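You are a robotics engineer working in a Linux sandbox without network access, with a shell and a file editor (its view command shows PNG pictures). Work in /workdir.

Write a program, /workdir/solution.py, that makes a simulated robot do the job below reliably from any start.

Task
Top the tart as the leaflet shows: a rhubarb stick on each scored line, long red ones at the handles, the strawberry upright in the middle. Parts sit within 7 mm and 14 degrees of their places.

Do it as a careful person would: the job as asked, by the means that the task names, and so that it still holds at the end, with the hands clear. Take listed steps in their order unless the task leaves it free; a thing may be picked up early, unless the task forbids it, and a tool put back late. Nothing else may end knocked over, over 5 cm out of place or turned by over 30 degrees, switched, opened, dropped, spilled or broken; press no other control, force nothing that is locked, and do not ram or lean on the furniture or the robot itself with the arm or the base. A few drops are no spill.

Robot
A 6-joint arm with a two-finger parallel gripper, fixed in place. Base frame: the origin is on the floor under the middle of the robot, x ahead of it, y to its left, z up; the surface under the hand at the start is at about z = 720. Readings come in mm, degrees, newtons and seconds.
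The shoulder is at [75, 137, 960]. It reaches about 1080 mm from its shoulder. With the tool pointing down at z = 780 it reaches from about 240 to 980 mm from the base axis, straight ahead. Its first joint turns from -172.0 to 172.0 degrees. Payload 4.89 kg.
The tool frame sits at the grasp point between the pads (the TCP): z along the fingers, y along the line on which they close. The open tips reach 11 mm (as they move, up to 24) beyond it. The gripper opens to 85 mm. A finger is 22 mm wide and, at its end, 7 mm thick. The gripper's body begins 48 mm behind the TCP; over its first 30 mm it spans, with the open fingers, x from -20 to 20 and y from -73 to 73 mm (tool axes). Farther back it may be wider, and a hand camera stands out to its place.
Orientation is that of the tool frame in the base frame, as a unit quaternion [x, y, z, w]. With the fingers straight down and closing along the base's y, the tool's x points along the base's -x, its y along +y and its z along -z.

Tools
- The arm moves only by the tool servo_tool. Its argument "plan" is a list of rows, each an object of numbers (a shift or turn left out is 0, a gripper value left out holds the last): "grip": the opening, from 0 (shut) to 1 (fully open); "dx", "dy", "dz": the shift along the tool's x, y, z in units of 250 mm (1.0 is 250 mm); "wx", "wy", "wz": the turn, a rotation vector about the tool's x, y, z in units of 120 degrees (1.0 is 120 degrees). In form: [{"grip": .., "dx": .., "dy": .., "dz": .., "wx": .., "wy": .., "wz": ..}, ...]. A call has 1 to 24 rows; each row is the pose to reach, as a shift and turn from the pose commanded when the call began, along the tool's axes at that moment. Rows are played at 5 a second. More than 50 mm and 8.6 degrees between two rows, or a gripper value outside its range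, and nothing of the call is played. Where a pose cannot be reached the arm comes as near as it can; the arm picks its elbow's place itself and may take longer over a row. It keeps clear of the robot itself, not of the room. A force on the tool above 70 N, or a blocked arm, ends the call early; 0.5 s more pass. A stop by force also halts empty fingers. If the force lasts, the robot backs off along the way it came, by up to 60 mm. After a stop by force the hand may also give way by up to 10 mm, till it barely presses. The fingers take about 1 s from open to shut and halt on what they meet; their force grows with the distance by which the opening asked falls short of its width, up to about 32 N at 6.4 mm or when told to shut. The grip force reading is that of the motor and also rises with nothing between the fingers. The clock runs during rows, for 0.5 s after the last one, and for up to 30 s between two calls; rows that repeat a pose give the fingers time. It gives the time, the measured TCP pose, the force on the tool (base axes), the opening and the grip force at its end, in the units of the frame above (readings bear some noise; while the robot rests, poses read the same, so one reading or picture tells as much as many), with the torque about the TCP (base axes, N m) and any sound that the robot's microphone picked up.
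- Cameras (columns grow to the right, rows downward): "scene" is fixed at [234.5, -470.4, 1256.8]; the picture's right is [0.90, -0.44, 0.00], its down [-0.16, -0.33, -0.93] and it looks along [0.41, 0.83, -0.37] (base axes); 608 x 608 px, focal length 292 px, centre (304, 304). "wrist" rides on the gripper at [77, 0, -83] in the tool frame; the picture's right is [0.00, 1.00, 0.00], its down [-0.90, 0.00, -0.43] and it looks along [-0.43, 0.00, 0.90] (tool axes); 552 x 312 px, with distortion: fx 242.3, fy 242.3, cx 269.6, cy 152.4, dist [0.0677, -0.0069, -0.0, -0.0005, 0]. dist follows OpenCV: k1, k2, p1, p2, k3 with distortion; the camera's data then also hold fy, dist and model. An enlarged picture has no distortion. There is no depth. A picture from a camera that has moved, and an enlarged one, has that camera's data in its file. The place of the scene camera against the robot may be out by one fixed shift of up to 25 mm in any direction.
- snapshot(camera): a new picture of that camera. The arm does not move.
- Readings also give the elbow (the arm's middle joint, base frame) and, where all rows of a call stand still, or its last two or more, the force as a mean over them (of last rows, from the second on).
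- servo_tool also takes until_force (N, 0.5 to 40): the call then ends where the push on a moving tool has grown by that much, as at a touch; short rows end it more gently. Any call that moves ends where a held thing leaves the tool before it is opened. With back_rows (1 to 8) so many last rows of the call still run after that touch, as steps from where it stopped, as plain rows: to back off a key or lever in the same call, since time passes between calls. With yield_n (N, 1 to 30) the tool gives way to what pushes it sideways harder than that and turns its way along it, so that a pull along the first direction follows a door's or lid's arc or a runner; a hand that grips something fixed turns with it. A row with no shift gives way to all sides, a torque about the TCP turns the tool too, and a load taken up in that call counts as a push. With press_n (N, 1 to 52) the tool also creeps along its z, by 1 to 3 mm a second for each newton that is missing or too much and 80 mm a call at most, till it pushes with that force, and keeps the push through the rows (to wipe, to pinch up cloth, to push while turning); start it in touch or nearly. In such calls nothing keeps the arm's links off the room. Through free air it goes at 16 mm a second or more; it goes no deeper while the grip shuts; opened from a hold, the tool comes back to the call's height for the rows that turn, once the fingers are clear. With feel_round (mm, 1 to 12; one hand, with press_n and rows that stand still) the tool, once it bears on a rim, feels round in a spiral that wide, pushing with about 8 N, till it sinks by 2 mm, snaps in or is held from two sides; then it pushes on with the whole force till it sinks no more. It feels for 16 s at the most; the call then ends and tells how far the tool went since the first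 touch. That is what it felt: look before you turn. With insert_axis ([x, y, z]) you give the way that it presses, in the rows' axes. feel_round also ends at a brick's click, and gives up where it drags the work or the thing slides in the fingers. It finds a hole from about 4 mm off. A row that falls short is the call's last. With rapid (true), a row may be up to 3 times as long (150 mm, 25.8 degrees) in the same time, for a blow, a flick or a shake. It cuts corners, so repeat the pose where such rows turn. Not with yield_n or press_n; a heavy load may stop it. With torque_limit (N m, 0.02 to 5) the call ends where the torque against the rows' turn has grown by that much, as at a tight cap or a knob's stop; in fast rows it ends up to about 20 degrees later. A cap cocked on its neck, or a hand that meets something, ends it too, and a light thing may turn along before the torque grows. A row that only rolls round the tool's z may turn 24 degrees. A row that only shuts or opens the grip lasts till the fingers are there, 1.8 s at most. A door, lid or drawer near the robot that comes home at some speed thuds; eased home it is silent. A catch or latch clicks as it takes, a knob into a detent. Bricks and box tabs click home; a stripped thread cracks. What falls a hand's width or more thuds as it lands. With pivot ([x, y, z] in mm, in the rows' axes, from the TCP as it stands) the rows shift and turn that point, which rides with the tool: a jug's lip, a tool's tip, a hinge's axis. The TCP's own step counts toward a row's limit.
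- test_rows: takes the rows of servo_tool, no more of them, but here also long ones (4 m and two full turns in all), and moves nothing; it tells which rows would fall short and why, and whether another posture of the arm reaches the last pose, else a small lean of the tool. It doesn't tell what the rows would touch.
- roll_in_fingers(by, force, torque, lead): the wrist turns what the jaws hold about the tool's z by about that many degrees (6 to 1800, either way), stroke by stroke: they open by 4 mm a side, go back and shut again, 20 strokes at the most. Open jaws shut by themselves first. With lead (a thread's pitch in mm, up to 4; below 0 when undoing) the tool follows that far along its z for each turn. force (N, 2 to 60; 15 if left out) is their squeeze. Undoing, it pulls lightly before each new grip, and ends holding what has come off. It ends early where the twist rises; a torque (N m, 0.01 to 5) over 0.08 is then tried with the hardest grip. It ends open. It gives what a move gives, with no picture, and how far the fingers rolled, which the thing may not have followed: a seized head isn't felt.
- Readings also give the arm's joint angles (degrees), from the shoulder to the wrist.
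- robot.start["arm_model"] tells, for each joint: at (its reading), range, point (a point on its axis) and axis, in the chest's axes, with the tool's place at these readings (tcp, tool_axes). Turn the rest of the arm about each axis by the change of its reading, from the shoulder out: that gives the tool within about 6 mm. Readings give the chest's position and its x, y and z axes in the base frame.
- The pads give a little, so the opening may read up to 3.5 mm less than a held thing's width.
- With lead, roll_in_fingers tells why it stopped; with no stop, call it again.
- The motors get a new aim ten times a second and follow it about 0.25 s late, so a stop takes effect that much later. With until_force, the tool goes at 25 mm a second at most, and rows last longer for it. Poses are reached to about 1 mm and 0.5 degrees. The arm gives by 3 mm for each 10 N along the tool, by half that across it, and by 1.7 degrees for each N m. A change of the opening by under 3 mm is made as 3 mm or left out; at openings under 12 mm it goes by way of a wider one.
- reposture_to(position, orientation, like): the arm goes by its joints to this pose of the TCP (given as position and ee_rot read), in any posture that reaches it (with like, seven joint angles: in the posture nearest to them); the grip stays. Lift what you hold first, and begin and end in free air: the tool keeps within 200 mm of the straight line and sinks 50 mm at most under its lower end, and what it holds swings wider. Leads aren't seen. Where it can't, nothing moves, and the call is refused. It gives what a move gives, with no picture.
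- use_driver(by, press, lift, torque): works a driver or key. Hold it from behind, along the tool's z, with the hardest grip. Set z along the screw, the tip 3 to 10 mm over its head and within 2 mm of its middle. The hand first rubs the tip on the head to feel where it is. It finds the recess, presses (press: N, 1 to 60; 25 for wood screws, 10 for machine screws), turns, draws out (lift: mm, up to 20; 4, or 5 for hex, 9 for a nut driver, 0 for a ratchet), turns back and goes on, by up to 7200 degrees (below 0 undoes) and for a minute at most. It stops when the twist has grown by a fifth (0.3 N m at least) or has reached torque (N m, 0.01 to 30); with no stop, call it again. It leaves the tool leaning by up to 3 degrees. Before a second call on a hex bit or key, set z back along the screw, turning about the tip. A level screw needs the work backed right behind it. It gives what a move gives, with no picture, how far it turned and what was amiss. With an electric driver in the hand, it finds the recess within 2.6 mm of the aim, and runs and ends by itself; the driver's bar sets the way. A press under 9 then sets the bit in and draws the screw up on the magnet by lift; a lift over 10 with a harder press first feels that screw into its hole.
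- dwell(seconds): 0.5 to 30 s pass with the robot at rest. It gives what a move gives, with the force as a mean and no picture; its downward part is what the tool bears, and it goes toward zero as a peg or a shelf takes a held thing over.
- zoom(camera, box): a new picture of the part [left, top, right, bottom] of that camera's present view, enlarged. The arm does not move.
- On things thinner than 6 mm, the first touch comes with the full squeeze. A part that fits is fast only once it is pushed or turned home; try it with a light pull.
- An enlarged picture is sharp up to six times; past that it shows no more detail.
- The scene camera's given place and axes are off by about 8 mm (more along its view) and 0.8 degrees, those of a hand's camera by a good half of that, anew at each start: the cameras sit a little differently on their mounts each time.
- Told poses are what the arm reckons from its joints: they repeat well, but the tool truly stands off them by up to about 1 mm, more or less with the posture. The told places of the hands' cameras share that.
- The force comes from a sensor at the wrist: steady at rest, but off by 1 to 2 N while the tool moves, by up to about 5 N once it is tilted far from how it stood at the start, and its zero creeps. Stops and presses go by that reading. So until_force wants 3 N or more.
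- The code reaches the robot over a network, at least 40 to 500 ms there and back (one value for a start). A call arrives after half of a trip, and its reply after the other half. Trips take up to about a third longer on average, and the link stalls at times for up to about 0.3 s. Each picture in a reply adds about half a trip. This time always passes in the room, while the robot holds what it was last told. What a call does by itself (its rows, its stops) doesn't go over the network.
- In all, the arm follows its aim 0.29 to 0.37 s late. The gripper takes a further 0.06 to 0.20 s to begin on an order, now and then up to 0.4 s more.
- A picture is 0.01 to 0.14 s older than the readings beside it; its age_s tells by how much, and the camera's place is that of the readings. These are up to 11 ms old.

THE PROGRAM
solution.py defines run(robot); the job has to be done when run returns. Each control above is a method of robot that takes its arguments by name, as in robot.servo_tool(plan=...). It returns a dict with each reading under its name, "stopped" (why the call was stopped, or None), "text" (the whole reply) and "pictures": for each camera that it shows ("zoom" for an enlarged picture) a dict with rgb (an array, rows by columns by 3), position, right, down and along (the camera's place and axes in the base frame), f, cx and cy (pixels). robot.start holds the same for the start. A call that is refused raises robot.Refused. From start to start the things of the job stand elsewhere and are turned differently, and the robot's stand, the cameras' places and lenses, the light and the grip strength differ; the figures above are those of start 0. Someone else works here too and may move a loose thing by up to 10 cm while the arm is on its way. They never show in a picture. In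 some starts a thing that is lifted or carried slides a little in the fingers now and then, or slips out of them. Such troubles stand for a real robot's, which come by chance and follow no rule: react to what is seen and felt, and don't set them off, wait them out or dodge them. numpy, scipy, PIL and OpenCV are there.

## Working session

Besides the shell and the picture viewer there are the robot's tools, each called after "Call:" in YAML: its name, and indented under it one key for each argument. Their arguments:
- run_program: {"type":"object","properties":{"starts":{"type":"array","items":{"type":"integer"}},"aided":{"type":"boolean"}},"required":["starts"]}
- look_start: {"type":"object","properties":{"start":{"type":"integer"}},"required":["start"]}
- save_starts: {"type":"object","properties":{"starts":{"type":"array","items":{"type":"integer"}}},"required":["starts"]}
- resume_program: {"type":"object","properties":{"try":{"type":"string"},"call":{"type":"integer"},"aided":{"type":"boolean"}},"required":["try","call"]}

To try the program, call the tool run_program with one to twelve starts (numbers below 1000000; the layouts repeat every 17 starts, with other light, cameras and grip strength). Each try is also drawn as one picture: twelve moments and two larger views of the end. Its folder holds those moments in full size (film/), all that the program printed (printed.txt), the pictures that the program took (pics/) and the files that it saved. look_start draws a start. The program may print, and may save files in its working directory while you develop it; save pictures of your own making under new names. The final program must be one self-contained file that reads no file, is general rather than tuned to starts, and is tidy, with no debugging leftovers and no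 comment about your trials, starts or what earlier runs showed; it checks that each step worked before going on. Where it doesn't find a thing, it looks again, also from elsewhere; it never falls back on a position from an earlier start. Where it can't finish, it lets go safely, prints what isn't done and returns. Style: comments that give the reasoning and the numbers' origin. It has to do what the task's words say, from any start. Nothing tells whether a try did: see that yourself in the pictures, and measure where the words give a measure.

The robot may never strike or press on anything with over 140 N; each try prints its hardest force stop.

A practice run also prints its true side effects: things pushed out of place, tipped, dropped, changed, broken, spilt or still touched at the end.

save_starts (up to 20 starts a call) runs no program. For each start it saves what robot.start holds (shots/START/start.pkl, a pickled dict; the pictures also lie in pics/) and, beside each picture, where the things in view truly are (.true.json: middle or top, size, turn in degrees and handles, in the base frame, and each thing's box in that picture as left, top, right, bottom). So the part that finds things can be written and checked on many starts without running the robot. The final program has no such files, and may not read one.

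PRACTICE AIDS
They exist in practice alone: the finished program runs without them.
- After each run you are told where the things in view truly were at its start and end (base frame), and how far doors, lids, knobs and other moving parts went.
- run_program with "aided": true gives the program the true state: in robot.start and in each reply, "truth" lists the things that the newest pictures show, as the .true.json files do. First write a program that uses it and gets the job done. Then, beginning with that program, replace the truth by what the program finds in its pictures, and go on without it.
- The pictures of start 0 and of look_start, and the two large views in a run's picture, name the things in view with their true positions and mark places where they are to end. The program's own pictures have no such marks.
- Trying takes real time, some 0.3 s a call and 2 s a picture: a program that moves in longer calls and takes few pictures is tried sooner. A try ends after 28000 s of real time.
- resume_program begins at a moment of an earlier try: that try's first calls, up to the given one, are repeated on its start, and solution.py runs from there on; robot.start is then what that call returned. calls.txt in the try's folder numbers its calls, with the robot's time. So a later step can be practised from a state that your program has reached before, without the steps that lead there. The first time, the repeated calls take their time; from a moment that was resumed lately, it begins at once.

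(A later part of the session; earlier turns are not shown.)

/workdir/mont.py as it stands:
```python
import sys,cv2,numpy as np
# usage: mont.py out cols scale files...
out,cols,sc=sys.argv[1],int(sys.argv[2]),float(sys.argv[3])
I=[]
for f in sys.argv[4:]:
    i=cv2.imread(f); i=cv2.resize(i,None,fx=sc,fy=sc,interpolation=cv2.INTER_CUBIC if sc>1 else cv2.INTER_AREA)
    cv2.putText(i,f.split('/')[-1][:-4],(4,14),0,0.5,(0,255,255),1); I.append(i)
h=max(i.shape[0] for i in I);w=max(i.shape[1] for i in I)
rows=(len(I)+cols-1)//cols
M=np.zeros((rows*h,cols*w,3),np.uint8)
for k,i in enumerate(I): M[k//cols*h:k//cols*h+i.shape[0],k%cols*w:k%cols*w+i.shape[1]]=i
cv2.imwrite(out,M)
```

View /workdir/tmp/a.png

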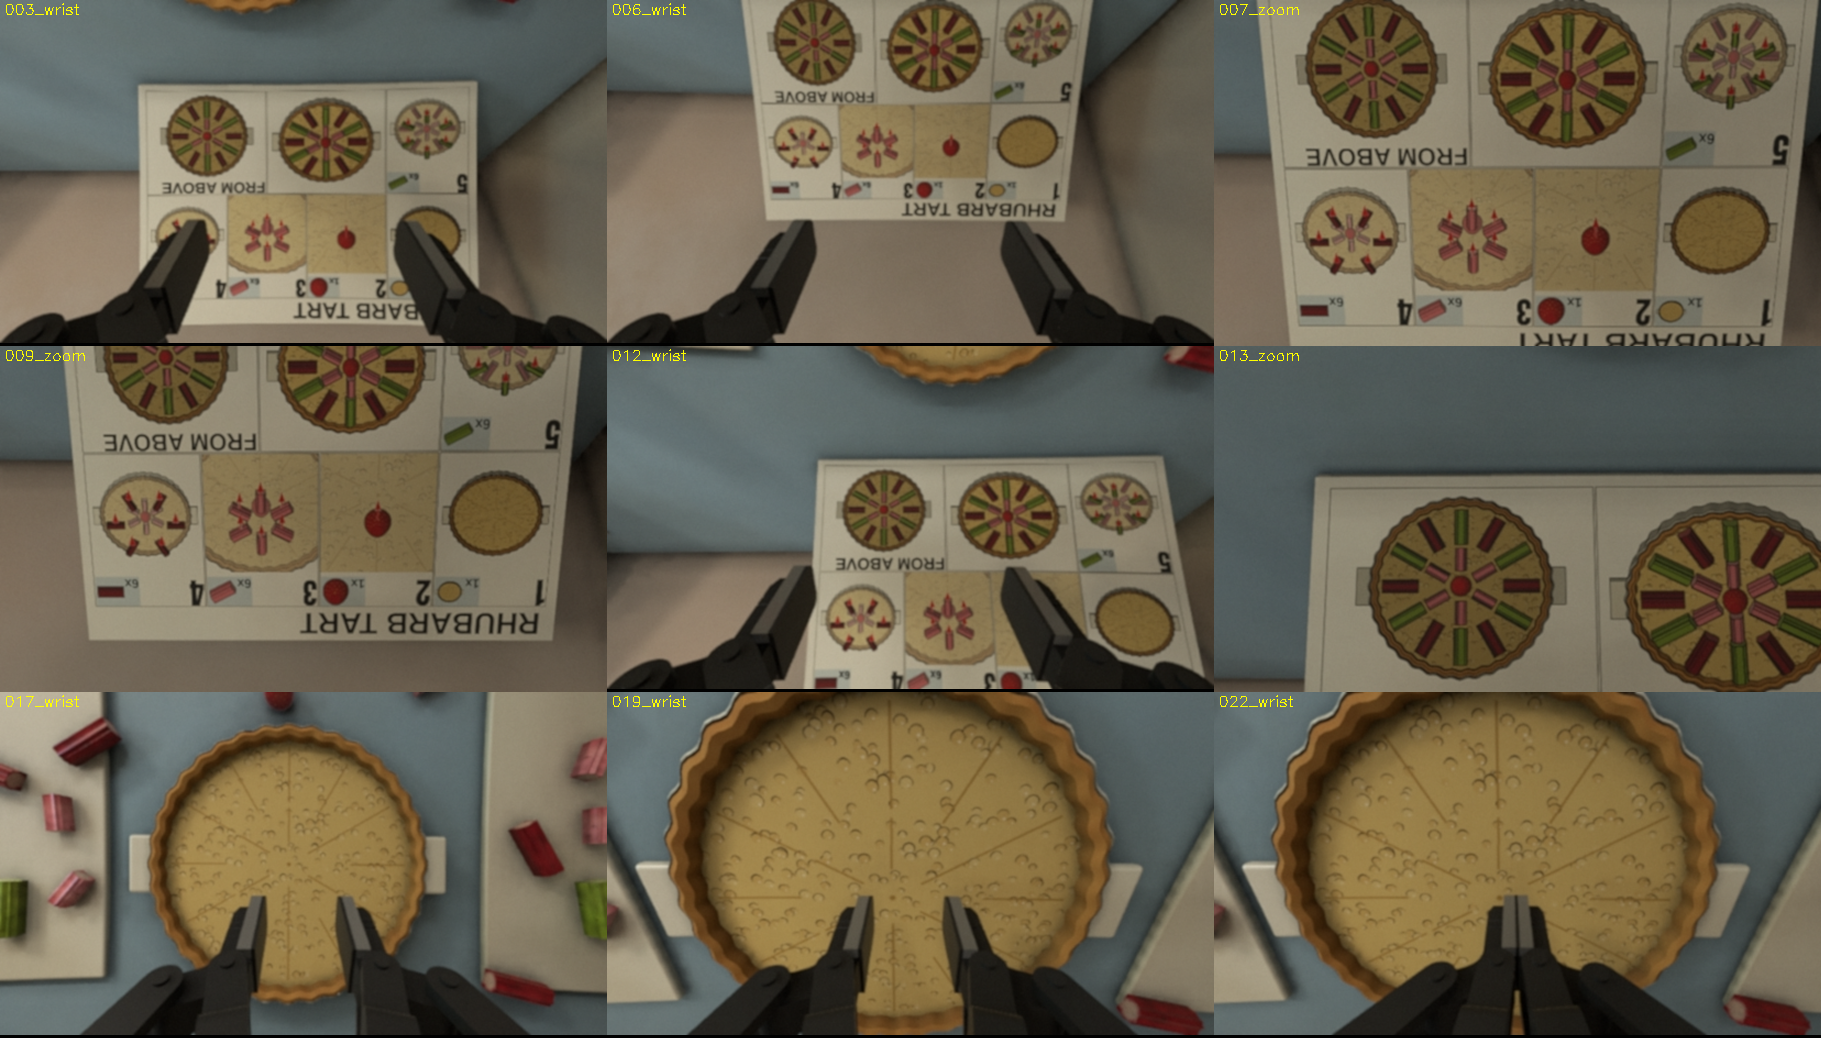

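```bash
cd /workdir; cat > explore_base.py <<'E'
import numpy as np, cv2, json, pickle
from scipy.spatial.transform import Rotation as Rot
class A:
    def __init__(s,robot):
        s.r=robot; st=robot.start
        s.P=np.array(st['position']);s.R=Rot.from_quat(st['ee_rot'])
    def go(s,p,Rn,grip=None,**kw):
        d=s.R.inv().apply(np.array(p)-s.P); w=(s.R.inv()*Rn).as_rotvec(degrees=True)
        n=int(max(np.linalg.norm(d)/45,np.linalg.norm(w)/8,1))+1
        if n>24:
            s.go((s.P+np.array(p))/2,s.R*Rot.from_rotvec(w/2,degrees=True)); return s.go(p,Rn,grip,**kw)
        rows=[dict(zip(['dx','dy','dz','wx','wy','wz'],map(float,list(d*k/n/250)+list(w*k/n/120)))) for k in range(1,n+1)]
        if grip is not None:
            for r in rows: r['grip']=grip/85
        r=s.r.servo_tool(plan=rows,**kw)
        s.P=np.array(p,float);s.R=Rn
        if r['stopped']:
            s.P=np.array(r['position']);s.R=Rot.from_quat(r['ee_rot'])
        print(np.round(p,1),r['position'],r['opening'],r['grip_force'],r['force'],r['stopped'])
        return r
    def zoom(s,pt,half=40):
        c=s.P+s.R.apply([77,0,-83]); v=np.array(pt)-c
        X=s.R.apply([0,1,0])@v;Y=s.R.apply([-.9035,0,-.4285])@v;Z=s.R.apply([-.4285,0,.9035])@v
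        u,w=269.6+242.3*X/Z,152.4+242.3*Y/Z
        h=242.3*half/Z
        return s.r.zoom(camera='wrist',box=[int(max(0,u-h*1.76)),int(max(0,w-h)),int(min(552,u+h*1.76)),int(min(312,w+h))])
def ori(yaw,pitch=0): return Rot.from_euler('z',yaw,degrees=True)*Rot.from_quat([0,1,0,0])*Rot.from_euler('y',pitch,degrees=True)
E
cat explore_base.py > solution.py; cat >> solution.py <<'E'
def run(robot):
    a=A(robot)
    def view(pt,yaw,el,dist=170,half=24):
        R=ori(yaw,25.4-el)
        along=R.apply([-.4285,0,.9035]); down=R.apply([-.9035,0,-.4285])
        cam=np.array(pt)-dist*along+0*down
        p=cam-R.apply([77,0,-83])
        if p[2]<780: p[2]=780
        a.go([a.P[0],a.P[1],max(a.P[2],850)],a.R)
        a.go([p[0],p[1],max(p[2],850)],R)
        a.go(p,R); a.zoom(pt,half)
    # upside down red, upright green, pink
    for pt,yaw in (([615,46,728],143-180),([637,159,736],39),([640,250,736],85),([703,212,736],43)):
        view(pt,yaw,0,170,30); view(pt,yaw,55); view(pt,yaw+(90 if yaw<0 else -90),50 if yaw<0 else 40)
E
```

```text
(no output)
```

Call:
run_program:
  starts: [0]
  aided: true

```text
start 0: the program ran to its end; ended at 58 s after 48 calls; force stops 0; side effects: none; picture: runs/005_start0/film.png
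truly, at the start (base frame, mm): long red rhubarb stick middle [416.0, 630.0, 736.0], turned 51.0 degrees; long green rhubarb stick middle [210.0, 614.0, 736.0], turned 162.0 degrees; long red rhubarb stick middle [532.0, 148.0, 733.0], turned 32.0 degrees; long green rhubarb stick middle [496.0, 735.0, 728.0], turned 134.0 degrees; long red rhubarb stick middle [420.0, 785.0, 728.0], turned -34.0 degrees; long green rhubarb stick middle [737.0, 173.0, 736.0], turned 78.0 degrees; long red rhubarb stick middle [703.0, 212.0, 736.0], turned -137.0 degrees; long green rhubarb stick middle [238.0, 675.0, 734.0], turned -22.0 degrees; long red rhubarb stick middle [615.0, 46.0, 728.0], turned 143.0 degrees; long green rhubarb stick middle [637.0, 159.0, 736.0], turned -141.0 degrees; long red rhubarb stick middle [349.0, 563.0, 736.0], turned 52.0 degrees; long green rhubarb stick middle [793.0, 283.0, 736.0], turned -22.0 degrees; short pink rhubarb stick middle [319.0, 487.0, 736.0], turned -172.0 degrees; short pink rhubarb stick middle [640.0, 250.0, 736.0], turned 85.0 degrees; short pink rhubarb stick middle [732.0, 332.0, 736.0], turned 72.0 degrees; short pink rhubarb stick middle [791.0, 220.0, 736.0], turned -37.0 degrees
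truly, at the end (base frame, mm): long red rhubarb stick middle [416.0, 630.0, 736.0], turned 51.0 degrees; long green rhubarb stick middle [210.0, 614.0, 736.0], turned 162.0 degrees; long red rhubarb stick middle [532.0, 148.0, 733.0], turned 32.0 degrees; long green rhubarb stick middle [496.0, 735.0, 728.0], turned 134.0 degrees; long red rhubarb stick middle [420.0, 785.0, 728.0], turned -34.0 degrees; long green rhubarb stick middle [737.0, 173.0, 736.0], turned 78.0 degrees; long red rhubarb stick middle [703.0, 212.0, 736.0], turned -137.0 degrees; long green rhubarb stick middle [238.0, 675.0, 734.0], turned -22.0 degrees; long red rhubarb stick middle [615.0, 46.0, 728.0], turned 143.0 degrees; long green rhubarb stick middle [637.0, 159.0, 736.0], turned -141.0 degrees; long red rhubarb stick middle [349.0, 563.0, 736.0], turned 52.0 degrees; long green rhubarb stick middle [793.0, 283.0, 736.0], turned -22.0 degrees; short pink rhubarb stick middle [319.0, 487.0, 736.0], turned -172.0 degrees; short pink rhubarb stick middle [640.0, 250.0, 736.0], turned 85.0 degrees; short pink rhubarb stick middle [732.0, 332.0, 736.0], turned 72.0 degrees; short pink rhubarb stick middle [791.0, 220.0, 736.0], turned -37.0 degrees
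.2  25.5 790. ] [642.5, 25.6, 790.2] 85.0 0.1 [0.4, -1.0, 0.9] None
[642.2  25.5 850. ] [641.9, 25.7, 849.9] 85.0 0.1 [0.2, -1.2, 0.2] None
[590.   64.8 850. ] [589.5, 65.5, 850.7] 85.0 0.0 [-0.5, 0.3, -0.1] None
[590.   64.8 791.4] [590.0, 64.9, 791.4] 85.0 0.1 [-0.5, 0.5, -0.5] None
[590.   64.8 850. ] [589.8, 65.1, 850.2] 85.0 0.0 [-0.4, 0.7, -0.6] None
[599.6  25.5 850. ] [599.1, 25.7, 850.6] 85.0 0.1 [0.5, 0.4, -1.2] None
[599.6  25.5 793.9] [599.4, 25.5, 794.1] 85.0 0.1 [-0.1, -0.4, -0.8] None
[599.6  25.5 850. ] [599.5, 25.6, 849.5] 85.0 0.1 [-0.1, -0.1, -0.7] None
[663.4 180.4 850. ] [663.3, 180.8, 849.9] 85.0 0.0 [-0.4, -0.4, 0.9] None
[663.4 180.4 798. ] [663.7, 180.9, 798.0] 85.0 0.1 [-0.4, -0.6, 1.3] None
[663.4 180.4 850. ] [663.3, 180.6, 849.9] 85.0 0.0 [-0.4, -1.0, 1.0] None
[612.7 139.3 850. ] [612.4, 138.6, 850.6] 85.0 0.1 [0.3, 0.2, -0.8] None
[612.7 139.3 799.4] [612.5, 138.6, 799.6] 85.0 0.1 [0.0, -0.2, -1.2] None
[612.7 139.3 850. ] [612.5, 138.8, 850.4] 85.0 0.2 [0.5, 0.7, -1.5] None
[628.3 169.7 850. ] [628.3, 169.5, 850.1] 85.0 0.1 [-0.5, 0.4, -0.5] None
[628.3 169.7 805.4] [628.2, 169.3, 805.0] 85.0 0.2 [-0.4, 0.3, 0.3] None
[628.3 169.7 850. ] [628.1, 169.4, 850.1] 85.0 0.0 [-0.4, -0.3, -0.7] None
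[643.  283.9 850. ] [643.0, 283.4, 850.1] 85.0 0.1 [-1.0, -0.4, 0.2] None
[643.  283.9 798. ] [642.6, 283.6, 798.2] 85.0 0.1 [-0.5, 0.2, 0.5] None
[643.  283.9 850. ] [642.8, 284.0, 849.9] 85.0 0.1 [-1.0, -0.5, 0.8] None
[637.3 218.9 850. ] [637.1, 218.9, 850.3] 85.0 0.2 [-0.1, -0.6, -0.3] None
[637.3 218.9 799.4] [636.9, 219.1, 799.5] 85.0 0.1 [0.2, -0.3, -0.6] None
[637.3 218.9 850. ] [637.3, 218.6, 850.3] 85.0 0.0 [0.5, -0.7, 0.0] None
[626.3 251.2 850. ] [626.5, 250.9, 850.6] 85.0 0.0 [0.2, -0.1, -0.6] None
[626.3 251.2 805.4] [625.8, 251.2, 805.0] 85.0 0.0 [-0.3, -0.1, -0.8] None
[626.3 251.2 850. ] [625.7, 251.1, 850.3] 85.0 0.0 [-0.1, 0.3, -0.7] None
[727.9 235.2 850. ] [728.0, 235.0, 850.0] 85.0 0.1 [-0.7, -0.2, 1.5] None
[727.9 235.2 798. ] [728.2, 235.0, 798.3] 85.0 0.0 [-0.8, -0.8, 1.3] None
[727.9 235.2 850. ] [727.6, 235.1, 850.6] 85.0 0.1 [-0.6, -1.2, 0.5] None
[680.1 190.7 850. ] [680.7, 190.6, 850.9] 85.0 0.1 [0.5, 0.3, -1.3] None
[680.1 190.7 799.4] [679.6, 190.9, 798.7] 85.0 0.1 [-0.1, -0.1, -0.5] None
[680.1 190.7 850. ] [679.6, 190.6, 850.4] 85.0 0.0 [0.3, 0.3, -0.9] None
[693.6 222.1 850. ] [693.4, 221.7, 849.9] 85.0 0.0 [-0.2, -0.3, 0.4] None
[693.6 222.1 805.4] [693.2, 221.9, 806.0] 85.0 0.0 [-0.4, -0.3, 0.4] None
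```

```bash
cd /workdir; python3 mont.py tmp/a.png 3 1.0 $(ls runs/005_start0/pics/*zoom.png)
```

```text
(no output)
```

View /workdir/tmp/a.png

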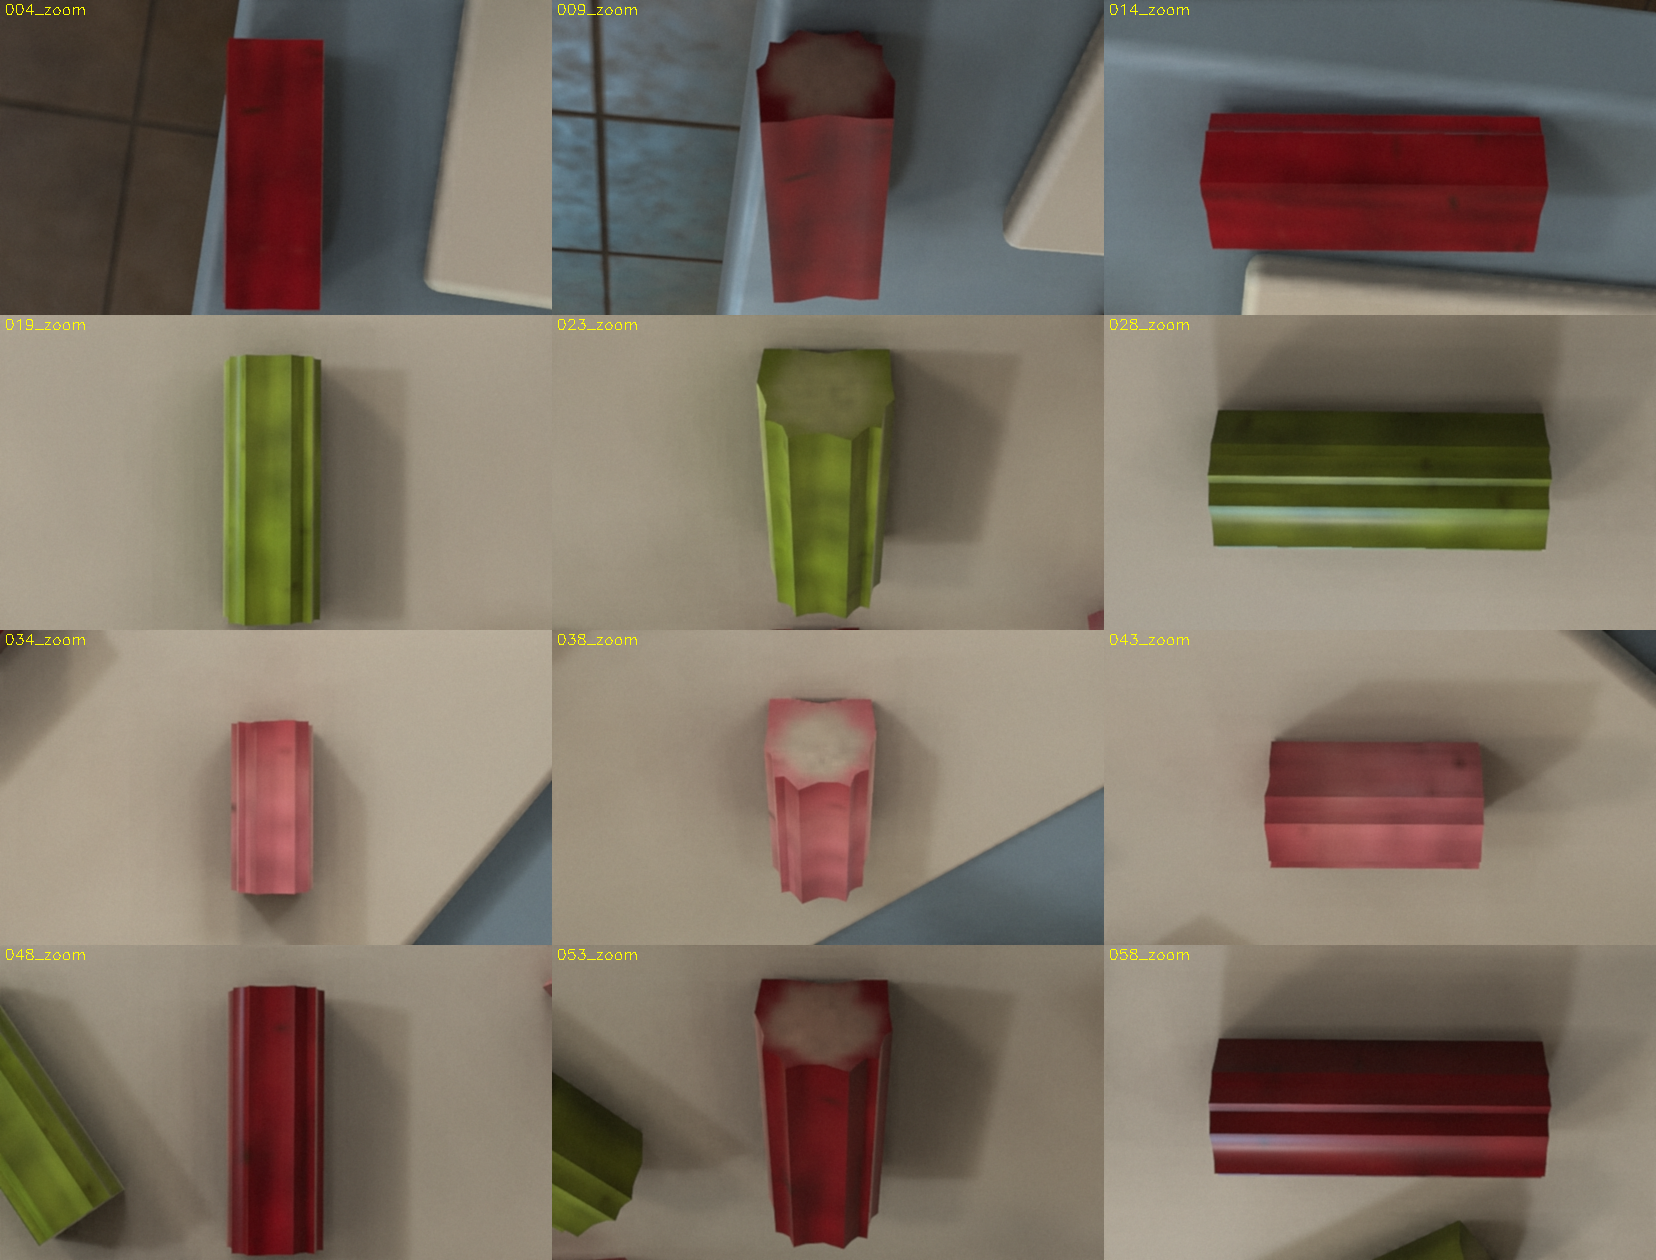

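Call:
save_starts:
  starts: [17,18,19,20,21,22,23,24,25,26,27,28,29,30,31,32,33]

```text
shots/17: start.pkl, pics/000_scene.true.json, pics/000_wrist.true.json
shots/18: start.pkl, pics/000_scene.true.json, pics/000_wrist.true.json
shots/19: start.pkl, pics/000_scene.true.json, pics/000_wrist.true.json
shots/20: start.pkl, pics/000_scene.true.json, pics/000_wrist.true.json
shots/21: start.pkl, pics/000_scene.true.json, pics/000_wrist.true.json
shots/22: start.pkl, pics/000_scene.true.json, pics/000_wrist.true.json
shots/23: start.pkl, pics/000_scene.true.json, pics/000_wrist.true.json
shots/24: start.pkl, pics/000_scene.true.json, pics/000_wrist.true.json
shots/25: start.pkl, pics/000_scene.true.json, pics/000_wrist.true.json
shots/26: start.pkl, pics/000_scene.true.json, pics/000_wrist.true.json
shots/27: start.pkl, pics/000_scene.true.json, pics/000_wrist.true.json
shots/28: start.pkl, pics/000_scene.true.json, pics/000_wrist.true.json
shots/29: start.pkl, pics/000_scene.true.json, pics/000_wrist.true.json
shots/30: start.pkl, pics/000_scene.true.json, pics/000_wrist.true.json
shots/31: start.pkl, pics/000_scene.true.json, pics/000_wrist.true.json
shots/32: start.pkl, pics/000_scene.true.json, pics/000_wrist.true.json
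shots/33: start.pkl, pics/000_scene.true.json, pics/000_wrist.true.json
```

```bash
cd /workdir; cat > xs.py <<'E'
import cv2,json,numpy as np
d='runs/005_start0/pics/'
out=[]
for n,c,yaw,L in ((23,[637,159,736],39,50),(53,[703,212,736],43,50),(38,[640,250,736],85,32),(9,[615,46,728],-37,50)):
    im=cv2.imread(d+f'{n:03d}_zoom.png');j=json.load(open(d+f'{n:03d}_zoom.json'))
    a=np.array([np.cos(np.radians(yaw)),np.sin(np.radians(yaw)),0]);b=np.array([-a[1],a[0],0])
    s=np.arange(-15,15,1/15)
    Y,Z=np.meshgrid(s,-s)
    P=np.array(c)-a*L/2+Y[...,None]*b+Z[...,None]*np.array([0,0,1])-np.array(j['position'])
    z=P@j['along'];u=P@j['right']/z*j['f']+j['cx'];v=P@j['down']/z*j['f']+j['cy']
    o=cv2.remap(im,u.astype('f4'),v.astype('f4'),cv2.INTER_CUBIC)
    o=np.clip(o*1.4,0,255).astype('u1')
    for k in range(0,450,30):
        for m in range(0,450,30): cv2.circle(o,(k,m),1,(255,255,0),-1)
    out.append(o)
cv2.imwrite('tmp/a.png',np.hstack(out))
E
python3 xs.py
```

```text
(no output)
```

View /workdir/tmp/a.png

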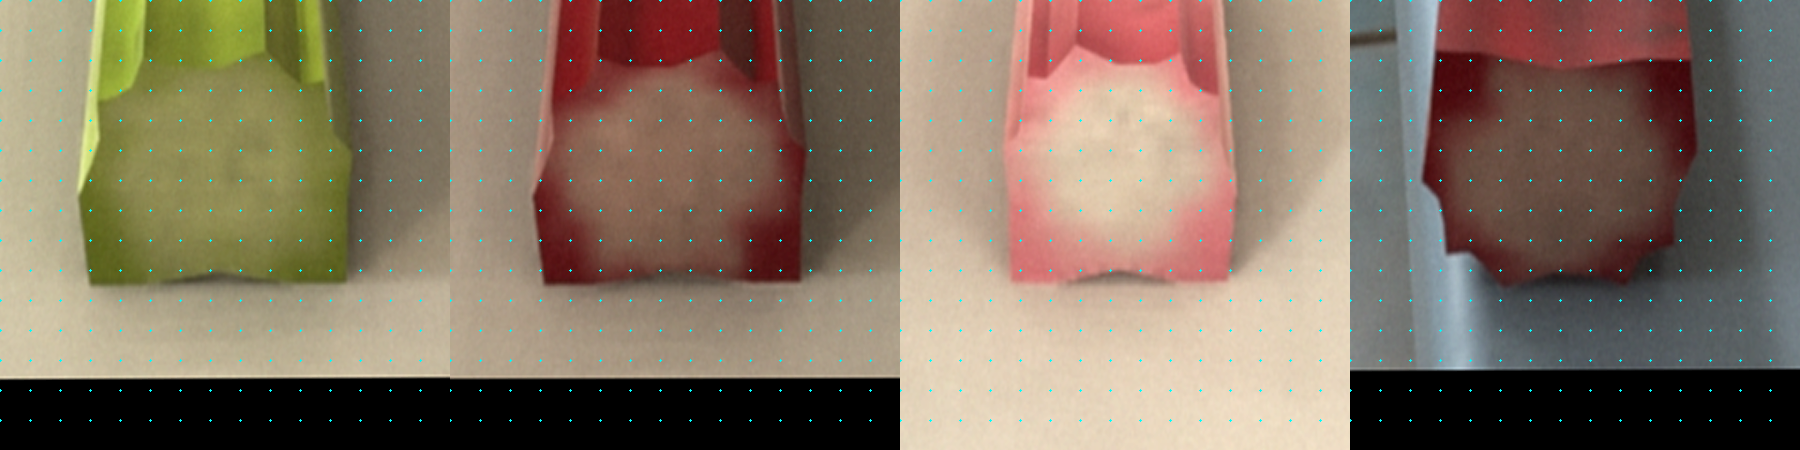

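```bash
cd /workdir; mkdir -p src; cat > src/10_camera.py <<'E'
# --------------------------------------------------------------------------- pictures

class View:
    """A picture with its pinhole camera. `fix` is the measured error of the
    camera's mounting: a shift (mm) and a rotation vector, in its own axes."""

    def __init__(self, picture, fix=None):
        self.picture = picture
        self.rgb = np.ascontiguousarray(picture["rgb"])
        self.height, self.width = self.rgb.shape[:2]
        self.f = np.array([picture["f"], picture.get("fy", picture["f"])], float)
        self.centre = np.array([picture["cx"], picture["cy"]], float)
        self.dist = picture.get("dist")
        told = np.column_stack([picture["right"], picture["down"], picture["along"]])
        self.axes = Rotation.from_matrix(told).as_matrix()
        self.position = np.array(picture["position"], float)
        if fix is not None:
            self.position = self.position + self.axes @ fix[:3]
            self.axes = self.axes @ Rotation.from_rotvec(fix[3:]).as_matrix()

    def _lens(self, xy):
        k1, k2, p1, p2, k3 = self.dist
        x, y = xy[..., 0], xy[..., 1]
        r2 = np.minimum(x * x + y * y, 4.0)   # the polynomial folds back far outside the picture
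        radial = 1 + r2 * (k1 + r2 * (k2 + r2 * k3))
        return np.stack([x * radial + 2 * p1 * x * y + p2 * (r2 + 2 * x * x),
                         y * radial + p1 * (r2 + 2 * y * y) + 2 * p2 * x * y], -1)

    def project(self, points):
        """Array coordinates (column, row) of points; far off the picture if behind it."""
        local = (np.asarray(points, float) - self.position) @ self.axes
        xy = local[..., :2] / np.maximum(local[..., 2:], 1e-3)
        if self.dist is not None:
            xy = self._lens(xy)
        return xy * self.f + self.centre - 0.5

    def rays(self, pixels):
        seen = (np.asarray(pixels, float) + 0.5 - self.centre) / self.f
        xy = seen
        if self.dist is not None:
            for _ in range(8):
                xy = xy + seen - self._lens(xy)
        return np.concatenate([xy, np.ones_like(xy[..., :1])], -1) @ self.axes.T

    def on_plane(self, pixels, z):
        """Where the pixels' rays meet the level plane at height z."""
        rays = self.rays(pixels)
        return self.position + rays * ((z - self.position[2]) / np.minimum(rays[..., 2:], -1e-3))

    def sample(self, image, points):
        """`image` (same size as the picture) read at a 2-d array of points; 0 outside."""
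        uv = np.clip(self.project(points), -9, 9999).astype(np.float32)
        return cv2.remap(image, uv[..., 0], uv[..., 1], cv2.INTER_LINEAR)


def level_grid(centre, half, cell, z):
    """Points of a square level grid; rows run along y, columns along x."""
    steps = np.arange(-half, half + cell / 2, cell)
    x, y = np.meshgrid(centre[0] + steps, centre[1] + steps)
    return np.stack([x, y, np.full_like(x, z)], -1)


def chroma(rgb, blur=0.8):
    """log(R/G), log(G/B) and log brightness. Shade leaves the first two alone and
    a colour cast only adds a constant to them."""
    logs = np.log(cv2.GaussianBlur(rgb.astype(np.float32), (0, 0), blur) + 6)
    return np.stack([logs[..., 0] - logs[..., 1], logs[..., 1] - logs[..., 2], logs.mean(-1)], -1)
E
cat > src/00_head.py <<'E'
import numpy as np
import cv2
from scipy import ndimage
from scipy.optimize import least_squares
from scipy.spatial.transform import Rotation

E
cat > t_scene.py <<'E'
exec(open('src/00_head.py').read()+open('src/10_camera.py').read())
import pickle
def tart_candidates(view,z=742,centre=(300,0),half=900,cell=5):
    g=level_grid(centre,half,cell,z)
    c=view.sample(chroma(view.rgb),g); seen=view.sample(np.ones(view.rgb.shape[:2],'f4'),g)>0.99
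    yellow=(c[...,1]-0.7*np.abs(c[...,0]-0.15))*seen
    k=np.arange(-180,181,cell); r=np.hypot(*np.meshgrid(k,k))
    def mean(im,m): 
        m=m.astype('f4'); return cv2.filter2D(im.astype('f4'),-1,m/m.sum(),borderType=cv2.BORDER_CONSTANT)
    warm=(c[...,0]+c[...,1])*seen
    ins=r<95; ring=(r>145)&(r<175)
    cov=mean(seen,ins); 
    m=mean(yellow,ins)/np.maximum(cov,.5)
    sd=np.sqrt(np.maximum(mean(yellow**2,ins)/np.maximum(cov,.5)-m**2,0))
    out=mean(warm,ring)/np.maximum(mean(seen,ring),.3)
    score=m-sd-0.6*out
    score[cov<0.5]=-9
    res=[]
    for _ in range(3):
        i,j=np.unravel_index(score.argmax(),score.shape); res.append((g[i,j,:2],round(float(score[i,j]),2)))
        score[np.linalg.norm(g[...,:2]-g[i,j,:2],axis=-1)<150]=-9
    return res
for i in range(34):
    d=pickle.load(open(f'shots/{i}/start.pkl','rb'))
    print(i,[(list(map(int,p)),s) for p,s in tart_candidates(View(d['pictures']['scene']))],[(list(map(int,p)),s) for p,s in tart_candidates(View(d['pictures']['wrist']))][:1])
E
python3 t_scene.py
```

```text
0 [([545, 460], 0.5), ([1085, -60], 0.3), ([-300, 770], 0.21)] [([540, 445], 0.56)]
1 [([525, 510], 0.46), ([1055, 0], 0.26), ([-235, 225], 0.12)] [([540, 535], 0.53)]
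2 [([540, 465], 0.52), ([1075, -60], 0.32), ([885, 135], 0.16)] [([530, 455], 0.43)]
3 [([555, 495], 0.53), ([1060, -25], 0.37), ([880, 170], 0.13)] [([515, 510], 0.56)]
4 [([535, 655], 0.4), ([1060, 80], 0.3), ([-460, 820], 0.12)] [([540, 570], 0.54)]
5 [([765, -110], 0.55), ([765, -855], 0.19), ([745, -580], 0.11)] [([755, -105], 0.57)]
6 [([565, 490], 0.52), ([1080, -70], 0.34), ([905, 135], 0.18)] [([555, 475], 0.39)]
7 [([585, 430], 0.45), ([1115, -90], 0.22), ([755, -300], 0.08)] [([560, 405], 0.47)]
8 [([475, 525], 0.47), ([1005, 20], 0.28), ([-220, 250], 0.13)] [([485, 550], 0.56)]
9 [([420, 585], 0.49), ([955, 40], 0.3), ([40, -325], 0.15)] [([440, 540], 0.52)]
10 [([610, 530], 0.52), ([1140, -10], 0.31), ([955, 185], 0.15)] [([135, 395], 0.08)]
11 [([485, 485], 0.52), ([1010, -35], 0.34), ([820, 155], 0.1)] [([480, 480], 0.49)]
12 [([540, 485], 0.51), ([1085, -55], 0.28), ([910, 145], 0.13)] [([525, 450], 0.57)]
13 [([460, 585], 0.58), ([725, 215], 0.1), ([-300, 15], 0.1)] [([440, 595], 0.51)]
14 [([430, 465], 0.51), ([980, -50], 0.3), ([265, 85], 0.17)] [([430, 500], 0.48)]
15 [([515, -460], 0.55), ([170, -775], 0.18), ([-45, -545], 0.04)] [([505, -455], 0.55)]
16 [([505, 505], 0.52), ([1030, -25], 0.36), ([280, 150], 0.16)] [([490, 485], 0.53)]
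17 [([545, 465], 0.53), ([1080, -60], 0.34), ([885, 130], 0.14)] [([535, 455], 0.47)]
18 [([555, 505], 0.49), ([1075, -15], 0.35), ([890, 175], 0.09)] [([545, 525], 0.52)]
19 [([540, 470], 0.48), ([1070, -60], 0.28), ([730, -305], 0.11)] [([540, 455], 0.55)]
20 [([510, 510], 0.53), ([1015, 125], 0.04), ([825, 200], 0.03)] [([540, 475], 0.32)]
21 [([545, 655], 0.43), ([1065, 85], 0.32), ([-60, -300], 0.15)] [([535, 585], 0.54)]
22 [([750, -115], 0.53), ([755, -860], 0.18), ([390, -640], 0.15)] [([745, -100], 0.2)]
23 [([525, 445], 0.52), ([1085, -40], 0.12), ([1180, -760], 0.1)] [([1080, -35], 0.21)]
24 [([595, 455], 0.52), ([1140, -75], 0.24), ([945, 125], 0.17)] [([570, 415], 0.48)]
25 [([495, 605], 0.52), ([1025, 55], 0.37), ([835, 250], 0.15)] [([485, 545], 0.54)]
26 [([430, 585], 0.52), ([975, 45], 0.3), ([785, 235], 0.13)] [([430, 560], 0.56)]
27 [([590, 540], 0.45), ([1110, -20], 0.31), ([-375, 780], 0.07)] [([575, 465], 0.52)]
28 [([515, 530], 0.47), ([1040, -15], 0.29), ([850, 185], 0.11)] [([495, 490], 0.53)]
29 [([550, 485], 0.49), ([1090, -30], 0.28), ([-230, 265], 0.13)] [([540, 450], 0.54)]
30 [([470, 605], 0.47), ([1010, 70], 0.32), ([660, -150], 0.16)] [([470, 580], 0.51)]
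31 [([435, 540], 0.46), ([985, -15], 0.3), ([685, -300], 0.13)] [([450, 505], 0.54)]
32 [([515, -465], 0.53), ([-285, 205], 0.1), ([175, -780], 0.08)] [([530, -495], 0.34)]
33 [([480, 475], 0.52), ([1005, -40], 0.36), ([285, 60], 0.12)] [([485, 475], 0.52)]
```

```bash
cd /workdir; cat explore_base.py > solution.py; cat src/00_head.py src/10_camera.py >> solution.py; sed -n '/^def tart_candidates/,/return res/p' t_scene.py >> solution.py; cat >> solution.py <<'E'
def run(robot):
    a=A(robot)
    c=tart_candidates(View(robot.start['pictures']['scene']))[0][0]
    pts=np.array([t['centre'][:2] for t in robot.start['truth'] if 'stick' in t['name']])
    az=np.degrees(np.arctan2(c[1],c[0]-60))
    def look(pt,dist,yaw,lean=0,snap=True):
        R=ori(yaw,25.4-lean)
        cam=np.array(pt)-dist*R.apply([-.4285,0,.9035])
        p=cam-R.apply([77,0,-83])
        a.go(p,R)
        if snap: return robot.snapshot(camera='wrist')
    a.go([c[0]*.9,c[1]*.9,1020],a.R)
    r=look([c[0],c[1],742],380,az)
    v=View(r['pictures']['wrist']); c=tart_candidates(v,centre=c,half=300,cell=3)[0][0]
    # table direction from the white handles
    g=level_grid(c,160,1,746); im=v.sample(chroma(v.rgb),g)
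    ang=np.arange(0,180,1.); sc=[]
    for t in ang:
        d=np.array([np.cos(np.radians(t)),np.sin(np.radians(t))]);n=np.array([-d[1],d[0]])
        q=np.array([s*r_*d+w*n for s in(1,-1) for r_ in(130,134,138) for w in range(-20,21,5)])+160
        sc.append(im[q[:,1].astype(int),q[:,0].astype(int),2].mean())
    t=ang[np.argmax(sc)]; fw=(t+90-az+90)%180-90+az
    f=np.array([np.cos(np.radians(fw)),np.sin(np.radians(fw)),0]);l=np.array([-f[1],f[0],0]);C=np.array([c[0],c[1],742.])
    print('TART',c,fw)
    look(C,380,fw)
    look(C+l*200,330,fw)
    look(C-l*230,330,fw)
    look(C-l*230+f*60,330,fw,25)
    look(C,260,fw)
    look(C,260,fw+90)
    look(C,260,fw-90)
    look(C,220,fw-90,40)
    look(C,220,fw,40)
    look(C,220,fw+90,40)
    for t in robot.start['truth']:
        if t['name']=='strawberry':
            look(t['centre'],260,fw,0,False)
            look(t['centre'],170,fw,0,False); a.zoom(t['centre'],24)
            look(t['centre'],170,fw,65,False); a.zoom(t['centre'],24)
E
sed -i 's/^        print(np.round(p,1).*/        if r["stopped"] or np.linalg.norm(np.array(r["position"])-p)>3: print(p,r["text"])/' solution.py
```

```text
(no output)
```

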